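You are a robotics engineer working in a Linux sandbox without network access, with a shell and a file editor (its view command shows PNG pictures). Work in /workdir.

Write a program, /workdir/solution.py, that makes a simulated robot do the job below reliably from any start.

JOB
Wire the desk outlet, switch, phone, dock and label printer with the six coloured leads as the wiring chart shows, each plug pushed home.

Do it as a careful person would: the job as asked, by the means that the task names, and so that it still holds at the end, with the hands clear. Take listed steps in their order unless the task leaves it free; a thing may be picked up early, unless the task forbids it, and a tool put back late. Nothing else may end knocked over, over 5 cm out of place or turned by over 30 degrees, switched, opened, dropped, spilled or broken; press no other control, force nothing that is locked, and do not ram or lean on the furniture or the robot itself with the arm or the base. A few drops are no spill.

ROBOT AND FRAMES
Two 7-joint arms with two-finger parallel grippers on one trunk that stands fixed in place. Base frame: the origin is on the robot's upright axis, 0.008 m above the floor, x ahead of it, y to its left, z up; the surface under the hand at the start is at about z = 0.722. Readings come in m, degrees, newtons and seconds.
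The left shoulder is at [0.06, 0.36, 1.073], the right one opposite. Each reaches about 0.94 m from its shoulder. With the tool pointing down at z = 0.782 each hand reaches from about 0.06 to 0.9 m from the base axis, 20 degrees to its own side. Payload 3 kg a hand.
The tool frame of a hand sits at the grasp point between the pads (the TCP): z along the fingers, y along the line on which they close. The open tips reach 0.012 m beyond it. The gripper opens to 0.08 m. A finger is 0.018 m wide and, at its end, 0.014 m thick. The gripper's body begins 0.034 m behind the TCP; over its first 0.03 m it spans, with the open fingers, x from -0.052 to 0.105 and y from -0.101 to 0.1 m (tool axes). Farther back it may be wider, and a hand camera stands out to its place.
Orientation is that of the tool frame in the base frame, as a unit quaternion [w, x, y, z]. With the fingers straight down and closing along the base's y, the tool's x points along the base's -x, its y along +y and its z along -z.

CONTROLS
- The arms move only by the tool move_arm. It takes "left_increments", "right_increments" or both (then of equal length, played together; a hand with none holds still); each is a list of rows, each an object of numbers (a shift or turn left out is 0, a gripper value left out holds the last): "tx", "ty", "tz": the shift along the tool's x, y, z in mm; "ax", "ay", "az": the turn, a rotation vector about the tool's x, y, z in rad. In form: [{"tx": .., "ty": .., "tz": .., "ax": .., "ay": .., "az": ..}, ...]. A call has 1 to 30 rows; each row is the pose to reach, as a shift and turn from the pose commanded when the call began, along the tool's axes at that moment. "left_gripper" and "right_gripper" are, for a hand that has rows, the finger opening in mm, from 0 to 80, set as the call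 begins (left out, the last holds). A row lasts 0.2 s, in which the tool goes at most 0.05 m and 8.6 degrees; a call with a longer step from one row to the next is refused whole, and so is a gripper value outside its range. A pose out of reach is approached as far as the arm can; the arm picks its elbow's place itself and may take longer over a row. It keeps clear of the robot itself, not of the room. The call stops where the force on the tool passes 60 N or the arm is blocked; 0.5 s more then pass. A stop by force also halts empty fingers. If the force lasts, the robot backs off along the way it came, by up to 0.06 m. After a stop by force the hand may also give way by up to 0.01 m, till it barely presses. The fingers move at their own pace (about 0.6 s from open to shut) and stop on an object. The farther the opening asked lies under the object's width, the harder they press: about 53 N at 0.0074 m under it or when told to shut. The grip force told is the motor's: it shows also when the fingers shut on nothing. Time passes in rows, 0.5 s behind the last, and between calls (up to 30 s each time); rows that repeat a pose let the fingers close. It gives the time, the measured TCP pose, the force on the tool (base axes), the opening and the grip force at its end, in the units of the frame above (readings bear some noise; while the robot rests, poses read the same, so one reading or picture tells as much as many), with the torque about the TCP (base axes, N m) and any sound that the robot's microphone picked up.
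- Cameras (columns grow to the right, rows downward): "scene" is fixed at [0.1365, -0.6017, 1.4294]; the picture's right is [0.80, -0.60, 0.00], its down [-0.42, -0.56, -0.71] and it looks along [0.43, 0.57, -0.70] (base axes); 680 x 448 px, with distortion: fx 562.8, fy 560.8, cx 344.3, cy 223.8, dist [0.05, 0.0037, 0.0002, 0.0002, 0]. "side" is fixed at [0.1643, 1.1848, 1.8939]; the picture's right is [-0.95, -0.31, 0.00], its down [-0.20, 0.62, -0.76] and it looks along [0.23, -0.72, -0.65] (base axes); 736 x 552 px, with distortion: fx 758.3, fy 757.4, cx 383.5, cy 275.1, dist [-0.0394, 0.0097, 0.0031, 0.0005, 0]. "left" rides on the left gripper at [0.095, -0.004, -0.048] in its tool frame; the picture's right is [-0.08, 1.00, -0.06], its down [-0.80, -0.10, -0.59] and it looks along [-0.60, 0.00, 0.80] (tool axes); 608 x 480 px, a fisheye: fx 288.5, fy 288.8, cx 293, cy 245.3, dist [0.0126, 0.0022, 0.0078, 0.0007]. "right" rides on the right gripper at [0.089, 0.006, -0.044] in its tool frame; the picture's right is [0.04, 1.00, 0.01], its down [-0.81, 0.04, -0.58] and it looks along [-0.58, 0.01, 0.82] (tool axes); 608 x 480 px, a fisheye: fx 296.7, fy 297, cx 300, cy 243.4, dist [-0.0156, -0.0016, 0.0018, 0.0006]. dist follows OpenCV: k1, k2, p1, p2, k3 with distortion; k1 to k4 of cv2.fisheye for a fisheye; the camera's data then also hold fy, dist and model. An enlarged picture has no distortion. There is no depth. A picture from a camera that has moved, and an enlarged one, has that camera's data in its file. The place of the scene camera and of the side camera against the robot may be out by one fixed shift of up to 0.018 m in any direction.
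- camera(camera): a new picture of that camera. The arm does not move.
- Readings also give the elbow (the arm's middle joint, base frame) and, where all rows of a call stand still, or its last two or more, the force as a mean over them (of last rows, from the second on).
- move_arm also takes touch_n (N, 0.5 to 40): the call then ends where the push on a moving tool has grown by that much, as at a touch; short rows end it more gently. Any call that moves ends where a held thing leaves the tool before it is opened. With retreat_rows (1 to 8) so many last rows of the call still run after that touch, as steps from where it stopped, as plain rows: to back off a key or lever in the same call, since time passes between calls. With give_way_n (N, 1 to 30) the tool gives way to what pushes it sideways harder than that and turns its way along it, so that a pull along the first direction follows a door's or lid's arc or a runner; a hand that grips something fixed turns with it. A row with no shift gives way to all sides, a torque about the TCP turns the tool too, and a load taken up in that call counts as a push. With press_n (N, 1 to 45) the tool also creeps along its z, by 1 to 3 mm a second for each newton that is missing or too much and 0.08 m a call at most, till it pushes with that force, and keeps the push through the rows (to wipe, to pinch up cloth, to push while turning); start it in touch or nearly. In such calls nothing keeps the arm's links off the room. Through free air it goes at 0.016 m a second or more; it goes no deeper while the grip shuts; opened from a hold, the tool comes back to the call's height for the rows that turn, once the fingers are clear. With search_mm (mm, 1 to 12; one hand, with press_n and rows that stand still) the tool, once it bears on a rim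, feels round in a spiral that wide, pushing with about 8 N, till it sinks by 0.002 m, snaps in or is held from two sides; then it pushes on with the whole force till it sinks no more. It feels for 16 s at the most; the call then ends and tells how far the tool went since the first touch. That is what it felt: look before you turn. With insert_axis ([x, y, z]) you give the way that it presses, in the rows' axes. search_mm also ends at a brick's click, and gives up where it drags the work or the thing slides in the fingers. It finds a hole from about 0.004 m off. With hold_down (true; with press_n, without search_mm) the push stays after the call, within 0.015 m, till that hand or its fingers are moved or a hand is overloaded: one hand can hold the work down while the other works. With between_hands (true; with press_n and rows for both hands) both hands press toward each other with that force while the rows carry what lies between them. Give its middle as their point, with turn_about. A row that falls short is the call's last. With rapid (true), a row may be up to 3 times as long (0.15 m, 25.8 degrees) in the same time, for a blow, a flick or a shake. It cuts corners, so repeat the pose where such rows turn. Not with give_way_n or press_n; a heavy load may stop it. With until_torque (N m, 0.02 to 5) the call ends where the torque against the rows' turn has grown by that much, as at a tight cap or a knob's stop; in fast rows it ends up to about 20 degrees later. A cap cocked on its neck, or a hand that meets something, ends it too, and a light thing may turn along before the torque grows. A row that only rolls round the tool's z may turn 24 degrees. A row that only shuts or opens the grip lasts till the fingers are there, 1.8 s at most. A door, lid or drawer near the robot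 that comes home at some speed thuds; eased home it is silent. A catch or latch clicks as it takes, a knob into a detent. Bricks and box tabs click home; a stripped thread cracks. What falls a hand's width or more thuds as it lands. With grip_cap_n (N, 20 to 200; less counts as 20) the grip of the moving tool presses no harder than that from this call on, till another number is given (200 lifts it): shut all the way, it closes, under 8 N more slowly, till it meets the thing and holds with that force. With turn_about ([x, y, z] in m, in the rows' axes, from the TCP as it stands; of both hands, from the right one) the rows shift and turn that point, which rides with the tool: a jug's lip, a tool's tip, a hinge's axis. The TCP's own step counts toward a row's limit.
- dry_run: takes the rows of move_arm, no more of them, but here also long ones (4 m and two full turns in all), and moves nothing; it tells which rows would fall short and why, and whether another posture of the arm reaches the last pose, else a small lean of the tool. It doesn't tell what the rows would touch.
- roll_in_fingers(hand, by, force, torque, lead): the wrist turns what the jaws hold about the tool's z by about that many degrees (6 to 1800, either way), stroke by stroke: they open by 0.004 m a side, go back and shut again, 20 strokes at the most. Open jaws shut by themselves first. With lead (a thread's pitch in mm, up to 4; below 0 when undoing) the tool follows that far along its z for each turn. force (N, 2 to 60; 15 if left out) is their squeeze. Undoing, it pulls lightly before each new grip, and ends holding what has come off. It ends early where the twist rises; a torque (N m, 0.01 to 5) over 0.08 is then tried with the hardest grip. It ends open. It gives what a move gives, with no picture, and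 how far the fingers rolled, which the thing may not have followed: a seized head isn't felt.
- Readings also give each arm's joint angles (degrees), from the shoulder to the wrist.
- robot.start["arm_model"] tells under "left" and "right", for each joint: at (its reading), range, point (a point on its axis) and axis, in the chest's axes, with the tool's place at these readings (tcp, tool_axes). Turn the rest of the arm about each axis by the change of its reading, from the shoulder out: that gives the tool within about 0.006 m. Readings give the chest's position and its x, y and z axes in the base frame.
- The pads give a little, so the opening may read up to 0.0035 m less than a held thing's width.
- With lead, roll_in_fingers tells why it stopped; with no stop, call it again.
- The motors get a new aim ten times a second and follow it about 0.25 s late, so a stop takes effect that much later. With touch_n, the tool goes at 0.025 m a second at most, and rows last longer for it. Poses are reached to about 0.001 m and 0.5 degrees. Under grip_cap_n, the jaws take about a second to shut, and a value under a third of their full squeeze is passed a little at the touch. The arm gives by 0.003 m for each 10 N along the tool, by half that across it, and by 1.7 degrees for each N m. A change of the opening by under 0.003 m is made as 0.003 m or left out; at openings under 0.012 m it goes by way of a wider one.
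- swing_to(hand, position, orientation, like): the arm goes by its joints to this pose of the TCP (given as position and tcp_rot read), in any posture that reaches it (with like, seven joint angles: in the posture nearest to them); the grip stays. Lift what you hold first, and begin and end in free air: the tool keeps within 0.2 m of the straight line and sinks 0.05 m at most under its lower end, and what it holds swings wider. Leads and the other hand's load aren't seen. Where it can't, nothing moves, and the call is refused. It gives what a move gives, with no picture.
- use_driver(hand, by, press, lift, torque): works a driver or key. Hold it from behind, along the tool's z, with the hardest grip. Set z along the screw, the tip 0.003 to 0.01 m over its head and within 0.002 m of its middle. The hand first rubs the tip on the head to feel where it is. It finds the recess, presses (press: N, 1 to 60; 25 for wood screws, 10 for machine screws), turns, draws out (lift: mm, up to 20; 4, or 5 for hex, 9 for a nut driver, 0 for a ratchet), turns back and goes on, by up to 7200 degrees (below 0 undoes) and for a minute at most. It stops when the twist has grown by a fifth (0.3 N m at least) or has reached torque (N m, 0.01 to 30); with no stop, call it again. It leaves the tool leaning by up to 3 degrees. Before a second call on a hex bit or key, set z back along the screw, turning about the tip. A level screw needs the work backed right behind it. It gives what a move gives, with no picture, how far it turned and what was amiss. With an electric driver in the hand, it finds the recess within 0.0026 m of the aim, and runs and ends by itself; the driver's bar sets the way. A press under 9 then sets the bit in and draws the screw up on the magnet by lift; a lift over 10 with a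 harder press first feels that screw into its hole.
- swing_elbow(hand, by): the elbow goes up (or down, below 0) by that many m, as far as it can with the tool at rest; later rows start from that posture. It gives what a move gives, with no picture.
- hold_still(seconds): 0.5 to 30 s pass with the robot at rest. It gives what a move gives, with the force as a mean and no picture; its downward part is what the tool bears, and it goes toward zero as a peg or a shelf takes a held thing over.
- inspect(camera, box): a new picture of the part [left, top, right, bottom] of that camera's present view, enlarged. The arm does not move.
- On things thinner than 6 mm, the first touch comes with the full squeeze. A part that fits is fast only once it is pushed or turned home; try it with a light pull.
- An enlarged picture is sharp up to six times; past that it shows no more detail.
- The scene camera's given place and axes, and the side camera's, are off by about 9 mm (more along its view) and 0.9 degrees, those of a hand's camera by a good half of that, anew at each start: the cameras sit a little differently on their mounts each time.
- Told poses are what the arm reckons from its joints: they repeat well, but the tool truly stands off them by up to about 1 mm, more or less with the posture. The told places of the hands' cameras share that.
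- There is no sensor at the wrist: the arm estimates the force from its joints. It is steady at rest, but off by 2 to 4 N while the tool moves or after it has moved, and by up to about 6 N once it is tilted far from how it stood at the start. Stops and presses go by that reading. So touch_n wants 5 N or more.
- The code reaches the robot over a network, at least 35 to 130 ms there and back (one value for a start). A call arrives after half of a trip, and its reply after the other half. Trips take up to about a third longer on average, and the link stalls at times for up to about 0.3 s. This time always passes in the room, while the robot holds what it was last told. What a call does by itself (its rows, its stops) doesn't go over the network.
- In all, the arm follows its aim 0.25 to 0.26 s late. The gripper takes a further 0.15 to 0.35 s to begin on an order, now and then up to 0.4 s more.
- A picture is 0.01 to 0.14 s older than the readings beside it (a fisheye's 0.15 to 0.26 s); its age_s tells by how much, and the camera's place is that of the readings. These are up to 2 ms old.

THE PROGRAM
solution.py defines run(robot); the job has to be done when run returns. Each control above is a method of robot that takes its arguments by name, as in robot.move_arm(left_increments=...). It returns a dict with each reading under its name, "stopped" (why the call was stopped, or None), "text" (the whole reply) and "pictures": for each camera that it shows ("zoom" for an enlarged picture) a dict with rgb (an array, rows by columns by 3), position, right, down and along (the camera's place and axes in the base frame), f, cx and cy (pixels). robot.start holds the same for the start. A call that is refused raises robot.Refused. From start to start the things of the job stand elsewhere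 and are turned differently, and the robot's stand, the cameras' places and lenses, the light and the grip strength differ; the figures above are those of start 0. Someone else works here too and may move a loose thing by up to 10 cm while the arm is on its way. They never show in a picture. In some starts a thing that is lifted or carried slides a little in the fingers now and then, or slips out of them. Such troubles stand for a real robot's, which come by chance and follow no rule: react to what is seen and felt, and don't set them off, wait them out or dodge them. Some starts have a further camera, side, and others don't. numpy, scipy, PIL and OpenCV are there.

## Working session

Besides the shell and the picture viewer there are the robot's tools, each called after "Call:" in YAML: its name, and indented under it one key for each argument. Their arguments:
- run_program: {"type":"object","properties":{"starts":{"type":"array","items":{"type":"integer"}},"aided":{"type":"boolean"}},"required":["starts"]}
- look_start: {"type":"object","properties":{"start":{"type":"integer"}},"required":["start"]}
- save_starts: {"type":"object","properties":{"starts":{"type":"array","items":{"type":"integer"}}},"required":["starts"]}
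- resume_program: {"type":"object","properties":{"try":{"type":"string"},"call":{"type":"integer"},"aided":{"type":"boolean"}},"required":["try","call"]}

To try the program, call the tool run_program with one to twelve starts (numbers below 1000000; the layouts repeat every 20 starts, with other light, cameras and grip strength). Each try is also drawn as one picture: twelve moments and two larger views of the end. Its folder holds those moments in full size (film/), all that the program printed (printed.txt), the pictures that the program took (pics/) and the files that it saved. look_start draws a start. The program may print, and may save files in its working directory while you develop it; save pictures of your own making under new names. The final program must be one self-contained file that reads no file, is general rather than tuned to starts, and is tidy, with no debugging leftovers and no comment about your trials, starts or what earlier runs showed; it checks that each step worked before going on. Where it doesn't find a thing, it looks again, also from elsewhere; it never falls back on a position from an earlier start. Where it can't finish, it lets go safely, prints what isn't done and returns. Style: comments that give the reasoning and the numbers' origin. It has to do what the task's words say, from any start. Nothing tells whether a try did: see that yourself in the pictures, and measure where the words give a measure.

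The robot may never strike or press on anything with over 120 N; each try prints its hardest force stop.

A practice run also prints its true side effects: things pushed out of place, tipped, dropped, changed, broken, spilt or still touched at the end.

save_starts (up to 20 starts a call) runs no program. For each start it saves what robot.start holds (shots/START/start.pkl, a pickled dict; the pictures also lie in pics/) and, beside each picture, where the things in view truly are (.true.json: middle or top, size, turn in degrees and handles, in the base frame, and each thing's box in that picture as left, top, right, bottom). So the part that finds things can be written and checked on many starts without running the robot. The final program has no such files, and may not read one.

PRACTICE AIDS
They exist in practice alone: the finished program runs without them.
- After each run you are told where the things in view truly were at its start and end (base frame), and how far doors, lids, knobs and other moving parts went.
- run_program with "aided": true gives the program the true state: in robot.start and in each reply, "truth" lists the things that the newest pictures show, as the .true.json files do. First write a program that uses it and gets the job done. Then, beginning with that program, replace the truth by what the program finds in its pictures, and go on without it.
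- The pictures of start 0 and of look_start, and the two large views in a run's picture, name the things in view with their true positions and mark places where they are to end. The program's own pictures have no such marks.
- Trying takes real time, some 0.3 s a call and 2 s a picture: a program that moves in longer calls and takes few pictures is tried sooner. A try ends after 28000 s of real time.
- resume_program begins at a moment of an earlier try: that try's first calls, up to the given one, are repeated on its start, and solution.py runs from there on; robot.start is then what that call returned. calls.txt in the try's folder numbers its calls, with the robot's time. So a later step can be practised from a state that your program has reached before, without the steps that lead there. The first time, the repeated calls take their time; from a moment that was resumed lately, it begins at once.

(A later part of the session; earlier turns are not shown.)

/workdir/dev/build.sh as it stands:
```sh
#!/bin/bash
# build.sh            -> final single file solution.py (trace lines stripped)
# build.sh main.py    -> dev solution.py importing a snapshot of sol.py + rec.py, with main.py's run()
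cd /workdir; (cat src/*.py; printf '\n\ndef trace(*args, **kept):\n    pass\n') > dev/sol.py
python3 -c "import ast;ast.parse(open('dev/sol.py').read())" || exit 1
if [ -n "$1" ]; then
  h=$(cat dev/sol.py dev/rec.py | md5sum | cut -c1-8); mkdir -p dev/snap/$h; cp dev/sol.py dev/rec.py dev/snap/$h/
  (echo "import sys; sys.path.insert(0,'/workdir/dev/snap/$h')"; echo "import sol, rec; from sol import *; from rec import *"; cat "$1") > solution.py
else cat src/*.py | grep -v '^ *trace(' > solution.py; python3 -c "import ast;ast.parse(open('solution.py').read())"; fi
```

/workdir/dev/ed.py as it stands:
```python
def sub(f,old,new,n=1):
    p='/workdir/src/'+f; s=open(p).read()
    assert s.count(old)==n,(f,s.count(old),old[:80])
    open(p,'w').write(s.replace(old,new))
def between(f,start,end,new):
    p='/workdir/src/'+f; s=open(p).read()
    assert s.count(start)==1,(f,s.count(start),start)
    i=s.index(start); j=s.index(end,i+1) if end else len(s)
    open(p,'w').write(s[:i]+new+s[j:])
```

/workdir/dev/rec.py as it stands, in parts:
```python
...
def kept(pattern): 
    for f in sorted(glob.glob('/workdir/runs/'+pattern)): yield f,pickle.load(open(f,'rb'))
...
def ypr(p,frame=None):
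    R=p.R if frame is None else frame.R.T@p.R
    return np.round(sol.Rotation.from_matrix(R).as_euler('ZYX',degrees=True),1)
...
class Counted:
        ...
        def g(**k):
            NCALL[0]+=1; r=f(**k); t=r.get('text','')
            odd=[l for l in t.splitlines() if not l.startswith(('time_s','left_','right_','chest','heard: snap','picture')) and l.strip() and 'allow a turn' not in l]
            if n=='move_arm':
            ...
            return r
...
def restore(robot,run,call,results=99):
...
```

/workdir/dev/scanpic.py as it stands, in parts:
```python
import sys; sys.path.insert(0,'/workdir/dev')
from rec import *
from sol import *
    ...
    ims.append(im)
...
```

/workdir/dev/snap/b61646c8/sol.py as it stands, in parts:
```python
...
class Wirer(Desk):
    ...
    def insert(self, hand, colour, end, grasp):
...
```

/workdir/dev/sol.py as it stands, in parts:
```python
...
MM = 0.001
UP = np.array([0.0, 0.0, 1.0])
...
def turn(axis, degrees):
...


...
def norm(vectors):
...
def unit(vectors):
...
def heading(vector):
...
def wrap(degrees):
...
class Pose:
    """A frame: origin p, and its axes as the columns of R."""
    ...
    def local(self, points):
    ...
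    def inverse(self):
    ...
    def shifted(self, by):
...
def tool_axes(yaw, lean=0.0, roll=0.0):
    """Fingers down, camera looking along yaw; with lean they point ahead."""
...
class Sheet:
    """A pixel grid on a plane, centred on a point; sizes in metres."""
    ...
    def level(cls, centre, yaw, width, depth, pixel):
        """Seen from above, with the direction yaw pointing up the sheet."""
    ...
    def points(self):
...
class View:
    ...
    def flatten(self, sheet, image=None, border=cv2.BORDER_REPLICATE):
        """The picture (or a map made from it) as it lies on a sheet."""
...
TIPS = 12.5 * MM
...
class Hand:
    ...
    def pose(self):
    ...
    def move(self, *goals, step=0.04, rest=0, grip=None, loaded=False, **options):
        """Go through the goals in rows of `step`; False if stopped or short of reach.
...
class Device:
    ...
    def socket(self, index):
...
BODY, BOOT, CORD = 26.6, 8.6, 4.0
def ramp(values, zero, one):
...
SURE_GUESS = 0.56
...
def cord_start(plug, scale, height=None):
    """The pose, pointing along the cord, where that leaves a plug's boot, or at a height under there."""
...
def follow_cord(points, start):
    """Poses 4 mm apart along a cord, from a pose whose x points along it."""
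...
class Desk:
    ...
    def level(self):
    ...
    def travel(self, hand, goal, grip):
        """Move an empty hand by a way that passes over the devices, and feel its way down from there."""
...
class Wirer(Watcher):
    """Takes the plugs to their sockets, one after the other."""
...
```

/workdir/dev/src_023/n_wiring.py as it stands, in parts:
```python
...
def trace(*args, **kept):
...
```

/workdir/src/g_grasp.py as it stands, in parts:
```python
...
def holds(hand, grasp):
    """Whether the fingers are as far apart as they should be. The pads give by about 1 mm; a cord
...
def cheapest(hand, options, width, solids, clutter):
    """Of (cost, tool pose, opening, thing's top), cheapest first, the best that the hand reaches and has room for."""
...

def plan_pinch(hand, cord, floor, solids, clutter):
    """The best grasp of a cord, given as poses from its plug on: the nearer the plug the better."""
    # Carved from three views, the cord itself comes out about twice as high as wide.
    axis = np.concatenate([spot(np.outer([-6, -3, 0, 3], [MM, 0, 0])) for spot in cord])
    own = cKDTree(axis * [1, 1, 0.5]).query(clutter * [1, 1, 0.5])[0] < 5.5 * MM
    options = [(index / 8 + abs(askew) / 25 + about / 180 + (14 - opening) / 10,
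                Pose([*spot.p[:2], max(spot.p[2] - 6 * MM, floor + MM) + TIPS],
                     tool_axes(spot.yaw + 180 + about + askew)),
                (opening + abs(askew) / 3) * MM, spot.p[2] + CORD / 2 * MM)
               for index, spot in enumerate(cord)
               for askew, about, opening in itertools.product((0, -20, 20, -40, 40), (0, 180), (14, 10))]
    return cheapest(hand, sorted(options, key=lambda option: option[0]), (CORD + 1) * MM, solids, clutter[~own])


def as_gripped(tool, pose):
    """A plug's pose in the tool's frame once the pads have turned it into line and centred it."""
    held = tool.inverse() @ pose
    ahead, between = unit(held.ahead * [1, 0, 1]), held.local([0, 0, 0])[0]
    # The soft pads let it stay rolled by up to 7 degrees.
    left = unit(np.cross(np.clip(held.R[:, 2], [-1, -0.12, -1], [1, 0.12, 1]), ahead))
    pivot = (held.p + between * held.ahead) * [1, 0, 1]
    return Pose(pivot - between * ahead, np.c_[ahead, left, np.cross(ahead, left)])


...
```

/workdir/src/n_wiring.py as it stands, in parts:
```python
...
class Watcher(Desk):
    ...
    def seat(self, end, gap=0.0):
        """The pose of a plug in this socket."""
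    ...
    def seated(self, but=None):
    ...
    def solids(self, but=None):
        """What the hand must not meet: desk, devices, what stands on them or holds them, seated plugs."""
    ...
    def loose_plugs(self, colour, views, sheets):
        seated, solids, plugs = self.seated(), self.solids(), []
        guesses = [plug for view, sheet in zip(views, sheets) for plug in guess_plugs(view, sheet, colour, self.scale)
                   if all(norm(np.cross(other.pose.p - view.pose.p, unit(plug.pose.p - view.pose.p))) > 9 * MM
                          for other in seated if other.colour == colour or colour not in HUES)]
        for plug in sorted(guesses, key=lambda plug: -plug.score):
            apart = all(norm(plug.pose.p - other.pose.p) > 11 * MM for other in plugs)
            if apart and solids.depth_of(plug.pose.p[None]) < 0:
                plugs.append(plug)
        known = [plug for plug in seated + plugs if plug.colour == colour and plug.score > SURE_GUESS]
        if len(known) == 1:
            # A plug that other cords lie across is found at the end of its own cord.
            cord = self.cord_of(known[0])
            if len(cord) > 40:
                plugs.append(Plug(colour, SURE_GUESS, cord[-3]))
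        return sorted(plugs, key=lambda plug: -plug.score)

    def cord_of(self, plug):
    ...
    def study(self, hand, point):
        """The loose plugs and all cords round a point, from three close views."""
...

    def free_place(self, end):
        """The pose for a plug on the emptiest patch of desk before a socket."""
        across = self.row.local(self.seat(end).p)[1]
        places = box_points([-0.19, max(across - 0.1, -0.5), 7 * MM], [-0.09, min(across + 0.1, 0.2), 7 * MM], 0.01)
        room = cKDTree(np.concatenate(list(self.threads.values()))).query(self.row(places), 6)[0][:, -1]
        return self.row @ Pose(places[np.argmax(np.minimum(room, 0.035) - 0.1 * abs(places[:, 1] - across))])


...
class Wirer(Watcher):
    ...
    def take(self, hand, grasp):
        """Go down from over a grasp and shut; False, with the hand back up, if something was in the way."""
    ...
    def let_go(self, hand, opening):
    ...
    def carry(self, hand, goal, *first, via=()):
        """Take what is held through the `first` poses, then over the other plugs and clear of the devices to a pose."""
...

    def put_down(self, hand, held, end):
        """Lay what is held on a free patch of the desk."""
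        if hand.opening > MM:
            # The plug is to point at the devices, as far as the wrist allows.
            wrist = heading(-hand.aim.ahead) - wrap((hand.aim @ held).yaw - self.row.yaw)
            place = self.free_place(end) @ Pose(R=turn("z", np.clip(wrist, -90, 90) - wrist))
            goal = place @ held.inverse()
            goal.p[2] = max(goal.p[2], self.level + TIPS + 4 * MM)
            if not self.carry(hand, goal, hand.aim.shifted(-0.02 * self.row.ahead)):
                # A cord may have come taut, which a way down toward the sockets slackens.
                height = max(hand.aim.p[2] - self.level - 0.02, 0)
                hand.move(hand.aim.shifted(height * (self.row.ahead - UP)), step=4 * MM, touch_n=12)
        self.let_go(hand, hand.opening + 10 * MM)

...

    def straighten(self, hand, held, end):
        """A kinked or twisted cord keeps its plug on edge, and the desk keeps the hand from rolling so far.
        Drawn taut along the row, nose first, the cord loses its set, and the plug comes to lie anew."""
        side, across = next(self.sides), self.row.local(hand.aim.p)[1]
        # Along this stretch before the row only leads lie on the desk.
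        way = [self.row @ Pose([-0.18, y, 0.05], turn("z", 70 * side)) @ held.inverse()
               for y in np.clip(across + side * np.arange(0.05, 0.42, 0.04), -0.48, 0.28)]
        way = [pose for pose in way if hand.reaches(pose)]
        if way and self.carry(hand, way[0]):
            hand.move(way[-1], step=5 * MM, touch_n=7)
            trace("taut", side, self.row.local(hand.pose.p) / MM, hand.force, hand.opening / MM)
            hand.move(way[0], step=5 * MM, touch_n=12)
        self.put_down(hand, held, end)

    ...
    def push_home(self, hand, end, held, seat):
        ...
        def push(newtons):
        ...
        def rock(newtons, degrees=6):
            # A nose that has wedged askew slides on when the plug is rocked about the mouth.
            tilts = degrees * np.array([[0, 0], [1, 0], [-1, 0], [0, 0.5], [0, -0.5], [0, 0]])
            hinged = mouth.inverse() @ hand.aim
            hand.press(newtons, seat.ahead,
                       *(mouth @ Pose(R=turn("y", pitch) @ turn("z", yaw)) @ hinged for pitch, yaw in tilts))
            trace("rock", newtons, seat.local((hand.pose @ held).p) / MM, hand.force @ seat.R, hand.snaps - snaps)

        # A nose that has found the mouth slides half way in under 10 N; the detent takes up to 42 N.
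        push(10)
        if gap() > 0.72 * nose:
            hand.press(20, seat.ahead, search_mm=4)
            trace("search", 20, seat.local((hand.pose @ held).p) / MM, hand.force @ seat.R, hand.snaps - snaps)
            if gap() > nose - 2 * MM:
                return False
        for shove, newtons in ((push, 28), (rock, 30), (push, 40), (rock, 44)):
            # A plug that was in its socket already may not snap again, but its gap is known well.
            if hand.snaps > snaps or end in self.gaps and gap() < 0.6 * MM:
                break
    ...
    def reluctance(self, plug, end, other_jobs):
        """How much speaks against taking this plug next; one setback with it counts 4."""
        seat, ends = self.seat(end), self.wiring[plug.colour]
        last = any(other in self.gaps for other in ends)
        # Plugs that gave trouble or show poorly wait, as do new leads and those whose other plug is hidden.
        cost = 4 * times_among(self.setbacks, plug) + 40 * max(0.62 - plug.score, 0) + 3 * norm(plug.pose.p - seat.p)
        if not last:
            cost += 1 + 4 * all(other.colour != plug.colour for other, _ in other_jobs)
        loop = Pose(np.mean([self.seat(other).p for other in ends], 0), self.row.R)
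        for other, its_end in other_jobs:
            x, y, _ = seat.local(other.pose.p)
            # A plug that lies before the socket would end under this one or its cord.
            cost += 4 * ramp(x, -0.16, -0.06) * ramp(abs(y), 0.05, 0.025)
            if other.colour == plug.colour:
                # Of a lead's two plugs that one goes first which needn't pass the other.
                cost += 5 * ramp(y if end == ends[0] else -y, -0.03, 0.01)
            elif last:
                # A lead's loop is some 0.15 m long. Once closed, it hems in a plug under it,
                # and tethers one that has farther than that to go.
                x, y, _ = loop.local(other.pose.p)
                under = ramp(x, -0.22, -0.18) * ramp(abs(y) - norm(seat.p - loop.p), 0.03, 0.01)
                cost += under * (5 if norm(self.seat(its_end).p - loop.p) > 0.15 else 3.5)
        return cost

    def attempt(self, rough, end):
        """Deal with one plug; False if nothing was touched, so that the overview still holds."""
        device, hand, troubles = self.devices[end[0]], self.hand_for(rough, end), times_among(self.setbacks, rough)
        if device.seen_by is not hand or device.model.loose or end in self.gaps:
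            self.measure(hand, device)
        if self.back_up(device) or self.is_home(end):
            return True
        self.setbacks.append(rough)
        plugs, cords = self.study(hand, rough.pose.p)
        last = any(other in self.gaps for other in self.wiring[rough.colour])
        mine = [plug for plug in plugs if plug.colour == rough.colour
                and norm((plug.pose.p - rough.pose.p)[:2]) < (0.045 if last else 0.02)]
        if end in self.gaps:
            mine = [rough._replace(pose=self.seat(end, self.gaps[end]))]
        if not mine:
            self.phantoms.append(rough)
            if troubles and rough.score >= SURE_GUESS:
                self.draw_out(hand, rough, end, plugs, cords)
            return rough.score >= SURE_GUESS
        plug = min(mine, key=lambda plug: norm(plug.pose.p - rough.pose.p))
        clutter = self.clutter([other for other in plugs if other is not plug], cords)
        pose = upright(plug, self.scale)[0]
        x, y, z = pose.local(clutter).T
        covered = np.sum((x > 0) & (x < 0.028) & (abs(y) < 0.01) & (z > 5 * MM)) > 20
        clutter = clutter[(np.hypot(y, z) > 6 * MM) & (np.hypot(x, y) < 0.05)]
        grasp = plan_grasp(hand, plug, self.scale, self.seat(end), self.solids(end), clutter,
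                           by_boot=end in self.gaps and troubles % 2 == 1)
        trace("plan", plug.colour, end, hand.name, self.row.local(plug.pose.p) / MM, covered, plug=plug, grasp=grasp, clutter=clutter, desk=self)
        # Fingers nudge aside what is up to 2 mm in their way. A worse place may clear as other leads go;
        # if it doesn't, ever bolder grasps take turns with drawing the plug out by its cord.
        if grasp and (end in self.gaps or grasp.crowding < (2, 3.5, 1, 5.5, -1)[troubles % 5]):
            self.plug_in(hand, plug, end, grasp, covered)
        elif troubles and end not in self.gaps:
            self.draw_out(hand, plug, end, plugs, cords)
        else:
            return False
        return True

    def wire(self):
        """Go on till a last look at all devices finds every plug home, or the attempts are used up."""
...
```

```bash
cd /workdir && cp -r src dev/src_035 && cat > /tmp/e.py <<'E'
import sys; sys.path.insert(0,'/workdir/dev')
from ed import *
between('g_grasp.py','def plan_pinch(','def as_gripped(','''def off_cord(points, cord):
    """The points that aren't on this cord, which, carved from three views, comes out twice as high as wide."""
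    axis = np.concatenate([spot(np.outer([-6, -3, 0, 3], [MM, 0, 0])) for spot in cord])
    return points[cKDTree(axis * [1, 1, 0.5]).query(points * [1, 1, 0.5])[0] > 5.5 * MM]


def plan_pinch(hand, spots, floor, solids, clutter):
    """The best grasp of a cord at one of these poses on it: the earlier the better."""
    options = [(index / 8 + abs(askew) / 25 + about / 180 + (14 - opening) / 10,
                Pose([*spot.p[:2], max(spot.p[2] - 6 * MM, floor + MM) + TIPS],
                     tool_axes(spot.yaw + 180 + about + askew)),
                (opening + abs(askew) / 3) * MM, spot.p[2] + CORD / 2 * MM)
               for index, spot in enumerate(spots)
               for askew, about, opening in itertools.product((0, -20, 20, -40, 40), (0, 180), (14, 10))]
    return cheapest(hand, sorted(options, key=lambda option: option[0]), (CORD + 1) * MM, solids, clutter)


''')
sub('n_wiring.py','''    def free_place(self, end):''','''    def best_pinch(self, hand, colour, cord, stretch, plugs, cords):
        """The best grasp on a stretch of a cord; any other cord that runs beside it is in the way."""
        clutter = self.clutter(plugs, {**cords, colour: off_cord(cords[colour], cord)})
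        return plan_pinch(hand, cord[stretch], self.level, self.solids(), clutter)

    def near_edge(self, point):
        """The desk ends some 0.25 m to the left of the switch and 0.29 m before it."""
        x, y, _ = self.row.local(point)
        return x < -0.26 or y > 0.22

    def free_place(self, end):''')
sub('n_wiring.py','''            # A plug that other cords lie across is found at the end of its own cord.
            cord = self.cord_of(known[0])
            if len(cord) > 40:''','''            # A plug that other cords lie across, or that hangs off the desk, is found by way of its own cord.
            cord = self.cord_of(known[0])
            if len(cord) > (20 if self.near_edge(cord[-1].p) else 40):''')
between('n_wiring.py','    def put_down(','    def straighten(','''    def put_down(self, hand, held, place):
        """Lay what is held at a place on the desk."""
        if hand.opening > MM:
            # It is to point at the devices, as far as the wrist allows.
            wrist = heading(-hand.aim.ahead) - wrap((hand.aim @ held).yaw - self.row.yaw)
            goal = Pose(place, turn("z", self.row.yaw + np.clip(wrist, -90, 90) - wrist)) @ held.inverse()
            goal.p[2] = max(goal.p[2], self.level + TIPS + 4 * MM)
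            if not self.carry(hand, goal, hand.aim.shifted(-0.02 * self.row.ahead)):
                # A cord may have come taut, which a way down toward the sockets slackens.
                height = max(hand.aim.p[2] - self.level - 0.02, 0)
                hand.move(hand.aim.shifted(height * (self.row.ahead - UP)), step=4 * MM, touch_n=12)
        self.let_go(hand, hand.opening + 10 * MM)

    def take_cord(self, hand, pinch, cord):
        """Shut the fingers on a cord; gives a level pose there that points back along it, or None."""
        if not (pinch and self.travel(hand, pinch.pose @ Pose([0, 0, -0.04]), grip=pinch.opening)
                and self.take(hand, pinch)):
            return None
        if not holds(hand, pinch):
            self.let_go(hand, pinch.opening)
            return None
        spot = min(cord, key=lambda spot: norm((spot.p - pinch.pose.p)[:2]))
        back = -pinch.pose.ahead * np.sign(pinch.pose.ahead @ spot.ahead)
        return Pose(pinch.pose([0, 0, 4 * MM]), turn("z", heading(back)))

    def draw_out(self, hand, plug, end, plugs, cords, troubles):
        """Pull a plug that the fingers can't get at into the open by its cord."""
        cord = follow_cord(cords[plug.colour], cord_start(plug, self.scale))
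        if len(cord) < 4:
            return
        # Near the plug is best; where that hasn't moved it, each further pull is 20 mm farther along.
        skip = (troubles - 1) % 5 * 5
        pinch = self.best_pinch(hand, plug.colour, cord, slice(skip, None), plugs, cords)
        if not pinch or pinch.crowding > 1.5:
            more_plugs, more = self.study(hand, cord[-1]([0.03, 0, 0]))
            cord += follow_cord(more[plug.colour], cord[-1])[1:]
            pinch = self.best_pinch(hand, plug.colour, cord, slice(min(skip, len(cord) // 2), -3), plugs + more_plugs,
                                    {colour: np.r_[cords[colour], more[colour]] for colour in cords})
        trace("pinch", len(cord), skip, pinch and (pinch.cost, pinch.crowding), cord=cord, pinch=pinch)
        spot = self.take_cord(hand, pinch, cord)
        if spot:
            hand.move(hand.aim.shifted(6 * MM * UP - 0.03 * unit(spot.ahead + self.row.ahead)), step=4 * MM, touch_n=10)
            overhang = Pose([min(norm(spot.p - plug.pose.p), 0.06), 0, 0])
            self.put_down(hand, pinch.pose.inverse() @ spot @ overhang, self.free_place(end))

    def haul_in(self, hand, anchor):
        """Bring back a plug that hangs off the desk: take its cord at the edge and swing that round its seated mate."""
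        lying = list(itertools.takewhile(lambda spot: not self.near_edge(spot.p), self.cord_of(anchor)))
        plugs, cords = self.study(hand, lying[-1].p)
        # The stretch from 30 mm short of there to 20 mm past it, the farthest part first.
        cord = follow_cord(cords[anchor.colour], lying[-8:][0])
        pinch = self.best_pinch(hand, anchor.colour, cord, slice(12, 0, -1), plugs, cords)
        trace("pinch", len(cord), "haul", pinch and (pinch.cost, pinch.crowding), cord=cord, pinch=pinch)
        spot = self.take_cord(hand, pinch, cord)
        if spot:
            way = np.array([pose.p for pose in (*lying[:-7], spot)])
            hand.move(hand.aim.shifted(0.03 * unit(way[0] - spot.p) + 0.02 * UP), step=4 * MM, touch_n=10)
            # Toward the row's middle, and far enough off the devices for the hand to come down.
            inward = self.row.R @ turn("z", 110 * np.sign(-0.15 - self.row.local(spot.p)[1]))[:, 0]
            length = norm(np.diff(way, axis=0)).sum()
            trace("haul", length / MM)
            self.put_down(hand, pinch.pose.inverse() @ spot, way[0] + 0.9 * length * inward)

''')
sub('n_wiring.py','''        # Along this stretch before the row only leads lie on the desk.
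''','''        # Along this stretch before the row there is desk, with only leads on it.
''')
sub('n_wiring.py','-0.48, 0.28)]','-0.48, 0.22)]')
sub('n_wiring.py','self.put_down(hand, held, end)','self.put_down(hand, held, self.free_place(end))',2)
sub('n_wiring.py','''        """The pose for a plug on the emptiest patch of desk before a socket."""''','''        """The place for a plug on the emptiest patch of desk before a socket."""''')
sub('n_wiring.py','return self.row @ Pose(places[np.argmax','return self.row(places[np.argmax')
sub('n_wiring.py','''        last = any(other in self.gaps for other in self.wiring[rough.colour])
        mine = [plug for plug in plugs if plug.colour == rough.colour
                and norm((plug.pose.p - rough.pose.p)[:2]) < (0.045 if last else 0.02)]''','''        mate = next((plug for plug in self.seated() if plug.colour == rough.colour), None)
        mine = [plug for plug in plugs if plug.colour == rough.colour
                and norm((plug.pose.p - rough.pose.p)[:2]) < (0.045 if mate else 0.02)]''')
sub('n_wiring.py','''            if troubles and rough.score >= SURE_GUESS:
                self.draw_out(hand, rough, end, plugs, cords)
            return rough.score >= SURE_GUESS''','''            if rough.score < SURE_GUESS:
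                return False
            if mate and self.near_edge(rough.pose.p):
                self.haul_in(hand, mate)
            elif troubles:
                self.draw_out(hand, rough, end, plugs, cords, troubles)
            return True''')
sub('n_wiring.py','self.draw_out(hand, plug, end, plugs, cords)\n','self.draw_out(hand, plug, end, plugs, cords, troubles)\n')
sub('n_wiring.py','''            cost += 1 + 4 * all(other.colour != plug.colour for other, _ in other_jobs)
''','''            cost += 1 + 4 * all(other.colour != plug.colour for other, _ in other_jobs)
            # A lead that is begun at the outlet may swing its other plug off the desk's end.
            cost += 2 * ramp(self.row.local(seat.p)[1], 0.1, 0.18)
''')
sub('n_wiring.py','''        # A nose that has found the mouth slides half way in under 10 N; the detent takes up to 42 N.
        push(10)
''','''        # A nose that meets the mouth within its taper slides half way in under 18 N; the detent takes up to 42 N.
        push(18)
''')
E
python3 /tmp/e.py && cat > dev/m_resume2.py <<'E'
def run(robot):
    w=restore(robot,'035_start237',175,3)
    w.setbacks=[]
    base=w.reluctance
    w.reluctance=lambda plug,end,jobs: base(plug,end,jobs)-20*(plug.colour=='yellow')
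    try: w.wire()
    except Stuck as e: print('STUCK',e)
    print('home',sum(map(w.is_home,w.colours)))
E
dev/build.sh dev/m_resume2.py
```

```text
(no output)
```

Call:
resume_program:
  try: "035_start237"
  call: 175

```text
start 237: the program crashed; ended at 346 s after 8 calls; force stops 0; side effects: none; picture: runs/036_start237/film.png
truly, at the start (base frame, m): yellow lead middle [0.406, 0.33, 0.73]; yellow plug middle [0.459, 0.265, 0.729], turned -150.0 degrees; yellow plug middle [0.52, 0.287, 0.73], turned -119.0 degrees; black lead middle [0.402, 0.373, 0.726]; black plug middle [0.503, 0.361, 0.728], turned -112.0 degrees; black plug middle [0.508, 0.34, 0.728], turned -94.0 degrees; blue lead middle [0.439, 0.03, 0.726]; blue plug middle [0.526, 0.097, 0.729], turned -74.0 degrees; blue plug middle [0.561, 0.027, 0.729], turned -78.0 degrees; green lead middle [0.497, 0.18, 0.727]; green plug middle [0.606, 0.208, 0.728], turned -90.0 degrees; green plug middle [0.605, 0.148, 0.728], turned -90.0 degrees; red lead middle [0.452, -0.258, 0.726]; red plug middle [0.553, -0.18, 0.729], turned -61.0 degrees; red plug middle [0.533, -0.242, 0.729], turned -26.0 degrees; white lead middle [0.446, -0.053, 0.727]
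truly, at the end (base frame, m): yellow lead middle [0.504, 0.472, 0.7]; yellow plug middle [0.626, 0.432, 0.751], turned -87.0 degrees; yellow plug middle [0.497, 0.495, 0.555], turned 86.0 degrees; black lead middle [0.403, 0.374, 0.726]; black plug middle [0.504, 0.361, 0.728], turned -113.0 degrees; black plug middle [0.508, 0.344, 0.728], turned -92.0 degrees; blue lead middle [0.439, 0.03, 0.726]; blue plug middle [0.526, 0.097, 0.729], turned -74.0 degrees; blue plug middle [0.561, 0.027, 0.729], turned -78.0 degrees; green lead middle [0.497, 0.18, 0.727]; green plug middle [0.606, 0.208, 0.728], turned -90.0 degrees; green plug middle [0.605, 0.148, 0.728], turned -90.0 degrees; red lead middle [0.452, -0.258, 0.726]; red plug middle [0.553, -0.18, 0.729], turned -61.0 degrees; red plug middle [0.533, -0.242, 0.729], turned -26.0 degrees; white lead middle [0.446, -0.053, 0.727]
Traceback (most recent call last):
  File "/workdir/dev/snap/aaba4304/sol.py", line 1789, in wire
    self.back_up(device)
    ~~~~~~~~~~~~^^^^^^^^
  File "/workdir/dev/snap/aaba4304/sol.py", line 1433, in back_up
    self.measure(hand, device)
    ~~~~~~~~~~~~^^^^^^^^^^^^^^
  File "/workdir/dev/snap/aaba4304/sol.py", line 1324, in measure
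    trace("measure", device.name, hand.name, self.row.local(device.pose.p) / MM, wrap(device.pose.yaw - self.row.yaw), views=views, desk=self, name=device.name)
    ~~~~~^^^^^^^^^^^^^^^^^^^^^^^^^^^^^^^^^^^^^^^^^^^^^^^^^^^^^^^^^^^^^^^^^^^^^^^^^^^^^^^^^^^^^^^^^^^^^^^^^^^^^^^^^^^^^^^^^^^^^^^^^^^^^^^^^^^^^^^^^^^^^^^^^^^^^^^
  File "/workdir/dev/snap/aaba4304/rec.py", line 85, in tr
    trace(tag,*a,**k); count[0]+=tag=='RESULT'
    ~~~~~^^^^^^^^^^^^
  File "/workdir/dev/snap/aaba4304/rec.py", line 49, in trace
    if k: extra='#%d'%keep(tag,**k)
                      ~~~~^^^^^^^^^
  File "/workdir/dev/snap/aaba4304/rec.py", line 20, in keep
    pickle.dump(kw,open(f'keep/{_n[0]:03d}_{tag}.pkl','wb')); return _n[0]
    ~~~~~~~~~~~^^^^^^^^^^^^^^^^^^^^^^^^^^^^^^^^^^^^^^^^^^^^^
AttributeError: Can't get local object 'run.<locals>.<lambda>'
```

```bash
cd /workdir && cat > dev/m_resume2.py <<'E'
def run(robot):
    w=restore(robot,'035_start237',175,3)
    w.setbacks=[]
    for d in w.devices.values(): d.backed_at=d.pose
    base=Wirer.reluctance
    Wirer.reluctance=lambda s,plug,end,jobs: base(s,plug,end,jobs)-20*(plug.colour=='yellow')
    try: w.wire()
    except Stuck as e: print('STUCK',e)
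    print('home',sum(map(w.is_home,w.colours)))
E
dev/build.sh dev/m_resume2.py
```

```text
(no output)
```

Call:
resume_program:
  try: "035_start237"
  call: 175

```text
start 237: the program ran to its end; ended at 546 s after 93 calls; force stops 0; side effects: none; picture: runs/037_start237/film.png
truly, at the start (base frame, m): yellow lead middle [0.406, 0.33, 0.73]; yellow plug middle [0.459, 0.265, 0.729], turned -150.0 degrees; yellow plug middle [0.52, 0.287, 0.73], turned -119.0 degrees; black lead middle [0.402, 0.373, 0.726]; black plug middle [0.503, 0.361, 0.728], turned -112.0 degrees; black plug middle [0.508, 0.34, 0.728], turned -94.0 degrees; blue lead middle [0.439, 0.03, 0.726]; blue plug middle [0.526, 0.097, 0.729], turned -74.0 degrees; blue plug middle [0.561, 0.027, 0.729], turned -78.0 degrees; green lead middle [0.497, 0.18, 0.727]; green plug middle [0.606, 0.208, 0.728], turned -90.0 degrees; green plug middle [0.605, 0.148, 0.728], turned -90.0 degrees; red lead middle [0.452, -0.258, 0.726]; red plug middle [0.553, -0.18, 0.729], turned -61.0 degrees; red plug middle [0.533, -0.242, 0.729], turned -26.0 degrees; white lead middle [0.446, -0.053, 0.727]
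truly, at the end (base frame, m): yellow lead middle [0.504, 0.472, 0.7]; yellow plug middle [0.626, 0.432, 0.751], turned -87.0 degrees; yellow plug middle [0.497, 0.495, 0.555], turned 86.0 degrees; black lead middle [0.403, 0.374, 0.726]; black plug middle [0.504, 0.361, 0.728], turned -113.0 degrees; black plug middle [0.508, 0.344, 0.728], turned -92.0 degrees; blue lead middle [0.439, 0.03, 0.726]; blue plug middle [0.526, 0.097, 0.729], turned -74.0 degrees; blue plug middle [0.561, 0.027, 0.729], turned -78.0 degrees; green lead middle [0.497, 0.18, 0.727]; green plug middle [0.606, 0.208, 0.728], turned -90.0 degrees; green plug middle [0.605, 0.148, 0.728], turned -90.0 degrees; red lead middle [0.452, -0.258, 0.726]; red plug middle [0.553, -0.18, 0.729], turned -61.0 degrees; red plug middle [0.533, -0.242, 0.729], turned -26.0 degrees; white lead middle [0.446, -0.053, 0.727]
STUCK enough
home 1
```

```bash
cd /workdir && cut -c1-200 runs/037_start237/log.txt; python3 - <<'E' 2>&1 | tail -40
import sys; sys.path.insert(0,'/workdir/dev')
from rec import *
from sol import *
fs=list(kept('037_start237/keep/*pinch*'))
f,k=fs[0]; n=int(f.split('/')[-1][:3]); s=next(kept(f'037_start237/keep/{n-1:03d}*'))[1]; d=s['desk']
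for c in k['cord']: print(d.row.local(c.p)*1000,ypr(c,d.row))
print({c:len(p) for c,p in s['cords'].items()})
cv2.imwrite('v/a.png',np.hstack([cv2.resize(v.rgb[::-1,::-1,::-1],(400,400)) for v in s['views']]))
E
```

```text
186|20s scan #1 yel0.56[-157,259,7] blu0.79[-136,-152,7] blu0.74[-105,-224,7] red0.76[-126,-432,7] red0.73[-150,-495,7] gre0.72[-50,-46,7] gre0.66[-53,-105,6] gre0.48[-112,-36,7] bla0.77[-136,96,7] bl
186|20s CHOSE yellow ('SWITCH', 1) 
191|30s measure SWITCH left [0.1 0.1 0.0] -0.02 1 0.14 [-1.7 -0.5 -0.4] 2 0.20 [5.3 0.3 0.3] 0 0.19 [-1.0 0.1 -0.9] #2
197|39s study #3 
204|51s study #4 
204|51s pinch 12 haul [0.1 0.1] #5
208|59s gripped 0.00 5.00 [-0.3 0.4 -1.2] 
210|61s RESULT yellow ('SWITCH', 1) False 
218|79s scan #6 yel0.56[-141,297,7] blu0.82[-136,-153,7] blu0.71[-105,-224,7] red0.74[-126,-432,7] red0.72[-150,-494,7] gre0.75[-50,-46,7] gre0.61[-54,-107,7] gre0.49[-112,-36,7] bla0.78[-136,96,7] bl
218|79s CHOSE yellow ('SWITCH', 1) 
226|92s study #7 
234|107s study #8 
234|107s pinch 12 haul [0.0 0.0] #9
238|114s gripped 0.00 5.00 [0.9 -0.2 -1.3] 
240|117s RESULT yellow ('SWITCH', 1) False 
248|135s scan #10 yel0.56[-160,257,7] blu0.79[-136,-152,7] blu0.75[-105,-224,7] red0.75[-126,-432,7] red0.73[-150,-494,7] gre0.75[-50,-46,7] gre0.65[-53,-105,6] gre0.45[-166,-29,7] bla0.79[-136,96,7] 
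248|135s CHOSE yellow ('SWITCH', 1) 
255|149s study #11 
262|161s study #12 
262|161s pinch 12 haul [0.0 0.0] #13
266|168s gripped 0.00 5.00 [-1.4 2.2 -1.2] 
268|170s RESULT yellow ('SWITCH', 1) False 
[-150.8824  198.2353    7.    ] [175.7   0.    0. ]
[-155.348   199.7108    3.4706] [170.8  14.7   0. ]
[-159.5625  200.9375    3.5417] [167.9   8.5   0. ]
[-163.716   202.1616    4.3265] [166.2   1.    0. ]
[-167.706   204.3129    5.2075] [160.5  -3.8   0. ]
[-171.1167  206.85      7.2   ] [154.  -12.4  -0. ]
[-173.9271  209.776    10.0312] [146.8 -21.7   0. ]
[-175.7952  212.4251   13.7288] [139.9 -32.9   0. ]
[-176.875   215.0625   17.3333] [130.9 -41.1   0. ]
[-177.4657  217.4461   20.8824] [121.9 -47.5  -0. ]
[-178.0278  218.9722   25.2222] [118.9 -56.4  -0. ]
[-178.7833  219.4167   29.6   ] [124.6 -65.7  -0. ]
{'yellow': 1853, 'blue': 0, 'red': 0, 'green': 0, 'black': 316, 'white': 0}
```

View /workdir/v/a.png

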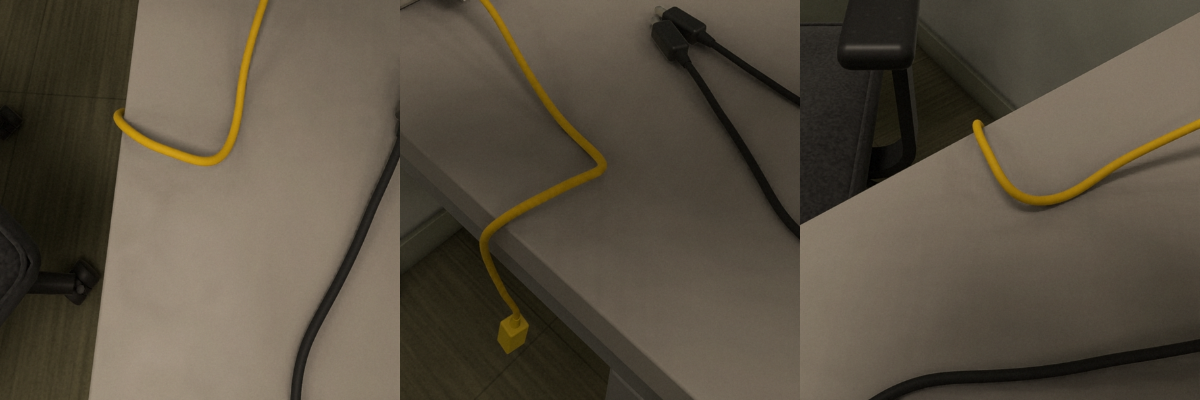

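```bash
cd /workdir; cat > dev/t22.py <<'E'
import sys; sys.path.insert(0,'/workdir/dev')
from rec import *
from sol import *
import glob
for run in sorted(glob.glob('/workdir/runs/0[23][056]_start*')):
    r=run.split('/')[-1]
    try: f,k=next(kept(f'{r}/keep/*scan*'))
    except StopIteration: continue
    d=k['desk']; i=int(np.argmax([d.row.local(m)[1] for m in k['middles']])); v=k['views'][i]
    sh=Sheet.level(d.row([-0.16,0.17,0]),d.row.yaw,0.3,0.34,0.001); g=v.flatten(sh).mean(2); L=d.row.local(sh.points())
    col=np.median(g[100:250],0); a=np.argmax(col[6:]-col[:-6])+3
    row=np.median(g[:,110:260],1); b=np.argmin((row[6:]-row[:-6])[150:])+153
    print(r[-3:],'left %.3f front %.3f scale %.3f'%(L[0,a,1],L[b,0,0],d.scale),end=' | ')
E
python3 dev/t22.py 2>&1 | tail -5
```

```text
103 left 0.255 front -0.299 scale 0.997 | 105 left 0.256 front -0.297 scale 1.040 | 107 left 0.256 front -0.297 scale 0.997 | 109 left 0.256 front -0.296 scale 1.035 | 112 left 0.254 front -0.299 scale 0.972 | 117 left 0.255 front -0.296 scale 0.984 | 118 left 0.256 front -0.296 scale 1.014 | 119 left 0.254 front -0.294 scale 1.018 | 110 left 0.255 front -0.298 scale 1.004 | 111 left 0.256 front -0.298 scale 1.015 | 114 left 0.256 front -0.295 scale 0.992 | 116 left 0.256 front -0.298 scale 1.004 | 122 left 0.256 front -0.296 scale 0.973 | 125 left 0.257 front -0.295 scale 1.042 | 129 left 0.256 front -0.293 scale 1.038 | 138 left 0.256 front -0.297 scale 1.017 | 220 left 0.256 front -0.298 scale 1.026 | 223 left 0.255 front -0.296 scale 0.997 | 224 left 0.255 front -0.297 scale 1.016 | 229 left 0.255 front -0.296 scale 1.038 | 232 left 0.256 front -0.299 scale 0.974 | 236 left 0.253 front -0.299 scale 0.999 | 237 left 0.257 front -0.300 scale 0.984 | 238 left 0.255 front -0.299 scale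 1.019 | 
```

```bash
cd /workdir && cat > /tmp/e.py <<'E'
import sys; sys.path.insert(0,'/workdir/dev')
from ed import *
between('n_wiring.py','    def near_edge(','    def free_place(','''    def to_edge(self, point):
        """How far inside the desk's edges a point lies; they run 0.255 m left of the switch and 0.297 m before it."""
        x, y, _ = self.row.local(point)
        return min(x + 0.297, 0.255 - y)

''')
sub('n_wiring.py','(20 if self.near_edge(cord[-1].p) else 40)','(20 if self.to_edge(cord[-1].p) < 0.06 else 40)')
between('n_wiring.py','    def haul_in(','    def straighten(','''    def haul_in(self, hand, mate, plugs, cords):
        """Bring back a plug that hangs off the desk: take its cord at the edge, and swing that round its seated mate."""
        cord = list(itertools.takewhile(lambda spot: self.to_edge(spot.p) > 0.012, self.cord_of(mate)))
        clutter = self.clutter(plugs, {colour: cords[colour] for colour in cords if colour != mate.colour})
        pinch = plan_pinch(hand, cord[:-12:-1], self.level, self.solids(), clutter)
        trace("pinch", len(cord), "haul", pinch and (pinch.cost, pinch.crowding), cord=cord, pinch=pinch)
        spot = self.take_cord(hand, pinch, cord)
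        if spot:
            way = np.array([pose.p for pose in cord])
            length = norm(np.diff(way, axis=0)).sum() - norm(way[-1] - spot.p)
            hand.move(hand.aim.shifted(0.03 * unit(way[0] - spot.p) + 0.02 * UP), step=4 * MM, touch_n=10)
            # Toward the row's middle, and far enough off the devices for the hand to come down.
            inward = self.row.R @ turn("z", 110 * np.sign(-0.15 - self.row.local(spot.p)[1]))[:, 0]
            trace("haul", length / MM)
            self.put_down(hand, pinch.pose.inverse() @ spot, way[0] + 0.9 * length * inward)

''')
sub('n_wiring.py','''            if mate and self.near_edge(rough.pose.p):
                self.haul_in(hand, mate)''','''            if mate and self.to_edge(rough.pose.p) < 0.06:
                self.haul_in(hand, mate, plugs, cords)''')
E
python3 /tmp/e.py && dev/build.sh dev/m_resume2.py
```

```text
(no output)
```

Call:
resume_program:
  try: "035_start237"
  call: 175

```text
start 237: the program ran to its end; ended at 508 s after 65 calls; force stops 0; side effects: none; picture: runs/038_start237/film.png
truly, at the start (base frame, m): yellow lead middle [0.406, 0.33, 0.73]; yellow plug middle [0.459, 0.265, 0.729], turned -150.0 degrees; yellow plug middle [0.52, 0.287, 0.73], turned -119.0 degrees; black lead middle [0.402, 0.373, 0.726]; black plug middle [0.503, 0.361, 0.728], turned -112.0 degrees; black plug middle [0.508, 0.34, 0.728], turned -94.0 degrees; blue lead middle [0.439, 0.03, 0.726]; blue plug middle [0.526, 0.097, 0.729], turned -74.0 degrees; blue plug middle [0.561, 0.027, 0.729], turned -78.0 degrees; green lead middle [0.497, 0.18, 0.727]; green plug middle [0.606, 0.208, 0.728], turned -90.0 degrees; green plug middle [0.605, 0.148, 0.728], turned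 -90.0 degrees; red lead middle [0.452, -0.258, 0.726]; red plug middle [0.553, -0.18, 0.729], turned -61.0 degrees; red plug middle [0.533, -0.242, 0.729], turned -26.0 degrees; white lead middle [0.446, -0.053, 0.727]
truly, at the end (base frame, m): yellow lead middle [0.593, 0.298, 0.742]; yellow plug middle [0.626, 0.431, 0.751], turned -85.0 degrees; yellow plug middle [0.515, 0.255, 0.731], turned -131.0 degrees; black lead middle [0.403, 0.371, 0.726]; black plug middle [0.506, 0.357, 0.728], turned -110.0 degrees; black plug middle [0.508, 0.341, 0.728], turned -96.0 degrees; blue lead middle [0.439, 0.03, 0.726]; blue plug middle [0.526, 0.097, 0.729], turned -74.0 degrees; blue plug middle [0.561, 0.027, 0.729], turned -78.0 degrees; green lead middle [0.498, 0.18, 0.727]; green plug middle [0.607, 0.208, 0.728], turned -90.0 degrees; green plug middle [0.605, 0.148, 0.728], turned -90.0 degrees; red lead middle [0.452, -0.258, 0.726]; red plug middle [0.553, -0.18, 0.729], turned -61.0 degrees; red plug middle [0.533, -0.242, 0.729], turned -26.0 degrees; white lead middle [0.446, -0.053, 0.727]
STUCK enough
home 1
```

```bash
cd /workdir && cut -c1-200 runs/038_start237/log.txt | sed 's/ blu0.*//'; python3 dev/scanpic.py 038_start237 $(grep scan runs/038_start237/log.txt | grep -o '#[0-9]*' | tr -d '#' | tail -2) 2>&1 | tail -3
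```

```text
186|19s scan #1 yel0.56[-156,259,7]
186|19s CHOSE yellow ('SWITCH', 1) 
191|29s measure SWITCH left [-0.0 -0.1 -0.2] -0.01 1 0.14 [-1.7 0.5 -0.2] 2 0.20 [4.9 -0.3 0.7] 0 0.20 [-2.3 -0.3 1.0] #2
197|37s study #3 
197|37s pinch 37 haul [0.0 0.0] #4
201|47s gripped 2.10 5.00 [1.2 2.1 1.8] 
202|50s haul 174.93 
207|79s RESULT yellow ('SWITCH', 1) False 
217|106s scan #5 yel0.73[-158,172,7]
217|106s CHOSE yellow ('SWITCH', 1) 
224|121s study #6 yel0.61[-157,173,7] bla0.64[-139,112,6] bla0.60[-136,96,6]
224|122s plan yellow ('SWITCH', 1) left [-156.8 172.8 7.0] False #7 ypr[127.7 6.0 87.0] NO GRASP
224|122s RESULT yellow ('SWITCH', 1) False 
224|122s CHOSE yellow ('SWITCH', 1) 
230|134s study #8 yel0.62[-157,173,7] bla0.64[-139,112,6] bla0.59[-136,96,6]
230|134s plan yellow ('SWITCH', 1) left [-156.7 172.8 6.9] False #9 ypr[127.5 6.2 87.0] NO GRASP
230|134s pinch 19 0 [1.1 0.0] #10
234|144s gripped 4.20 5.00 [1.0 2.1 -2.4] 
240|191s RESULT yellow ('SWITCH', 1) False 
```

View /workdir/v/a.png

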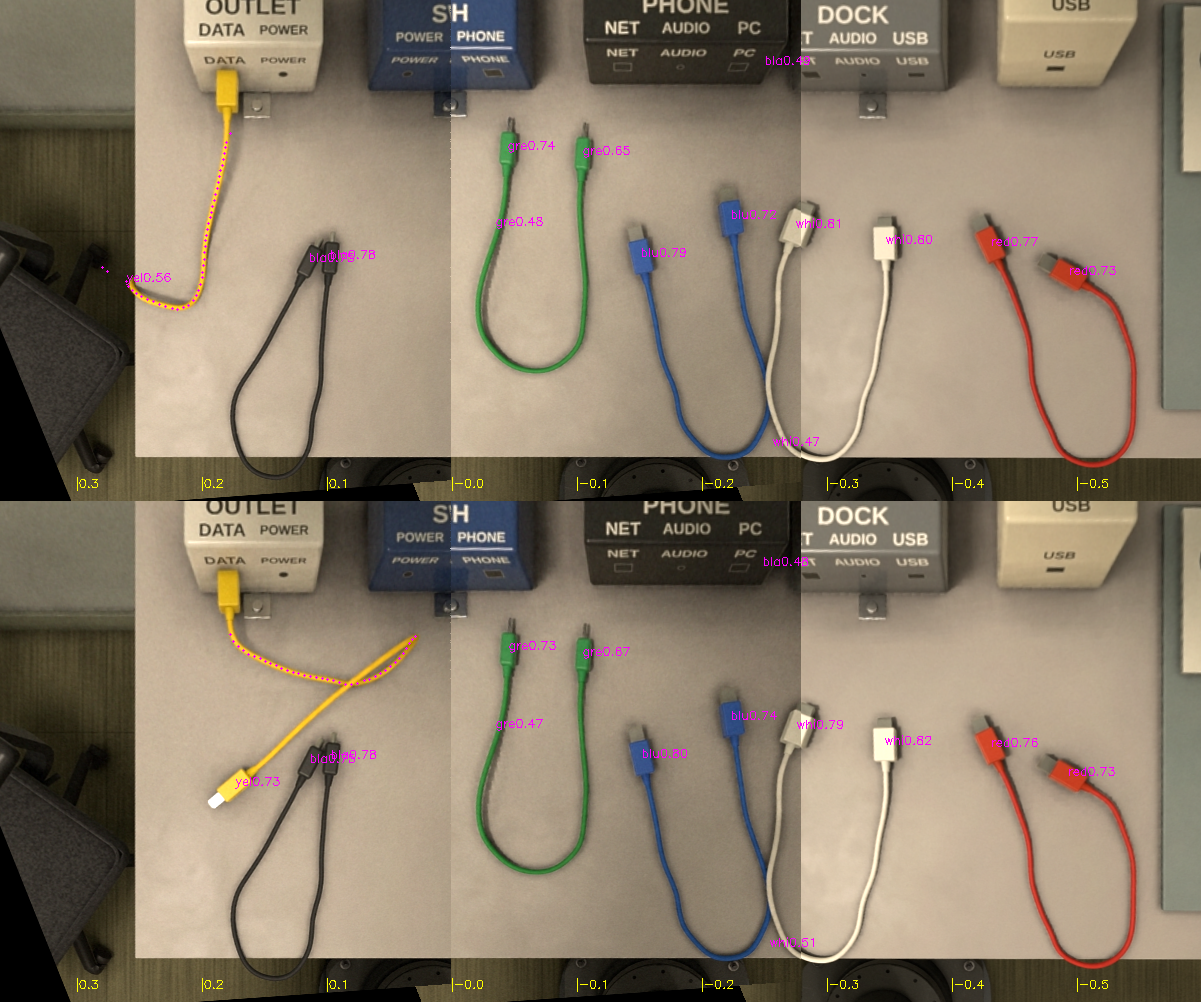

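```bash
cd /workdir && sed -i "s/175,3)/175,40)/" dev/m_resume2.py && dev/build.sh dev/m_resume2.py
```

```text
(no output)
```

Call:
resume_program:
  try: "035_start237"
  call: 175

```text
start 237: the program ran to its end; ended at 2474 s after 915 calls; force stops 0; side effects: none; picture: runs/039_start237/film.png
truly, at the start (base frame, m): yellow lead middle [0.406, 0.33, 0.73]; yellow plug middle [0.459, 0.265, 0.729], turned -150.0 degrees; yellow plug middle [0.52, 0.287, 0.73], turned -119.0 degrees; black lead middle [0.402, 0.373, 0.726]; black plug middle [0.503, 0.361, 0.728], turned -112.0 degrees; black plug middle [0.508, 0.34, 0.728], turned -94.0 degrees; blue lead middle [0.439, 0.03, 0.726]; blue plug middle [0.526, 0.097, 0.729], turned -74.0 degrees; blue plug middle [0.561, 0.027, 0.729], turned -78.0 degrees; green lead middle [0.497, 0.18, 0.727]; green plug middle [0.606, 0.208, 0.728], turned -90.0 degrees; green plug middle [0.605, 0.148, 0.728], turned -90.0 degrees; red lead middle [0.452, -0.258, 0.726]; red plug middle [0.553, -0.18, 0.729], turned -61.0 degrees; red plug middle [0.533, -0.242, 0.729], turned -26.0 degrees; white lead middle [0.446, -0.053, 0.727]
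truly, at the end (base frame, m): yellow lead middle [0.606, 0.3, 0.744]; yellow plug middle [0.626, 0.431, 0.751], turned -84.0 degrees; yellow plug middle [0.638, 0.256, 0.751], turned 94.0 degrees; black lead middle [0.525, 0.338, 0.737]; black plug middle [0.627, 0.391, 0.751], turned -88.0 degrees; black plug middle [0.634, 0.298, 0.751], turned -86.0 degrees; blue lead middle [0.543, 0.144, 0.736]; blue plug middle [0.641, 0.215, 0.751], turned -86.0 degrees; blue plug middle [0.651, 0.119, 0.751], turned -86.0 degrees; green lead middle [0.563, 0.011, 0.74]; green plug middle [0.654, 0.076, 0.751], turned -87.0 degrees; green plug middle [0.659, -0.078, 0.751], turned -86.0 degrees; red lead middle [0.569, 0.042, 0.741]; red plug middle [0.657, 0.033, 0.751], turned -87.0 degrees; red plug middle [0.656, -0.038, 0.751], turned -87.0 degrees; white lead middle [0.57, -0.146, 0.738]
home 12
```

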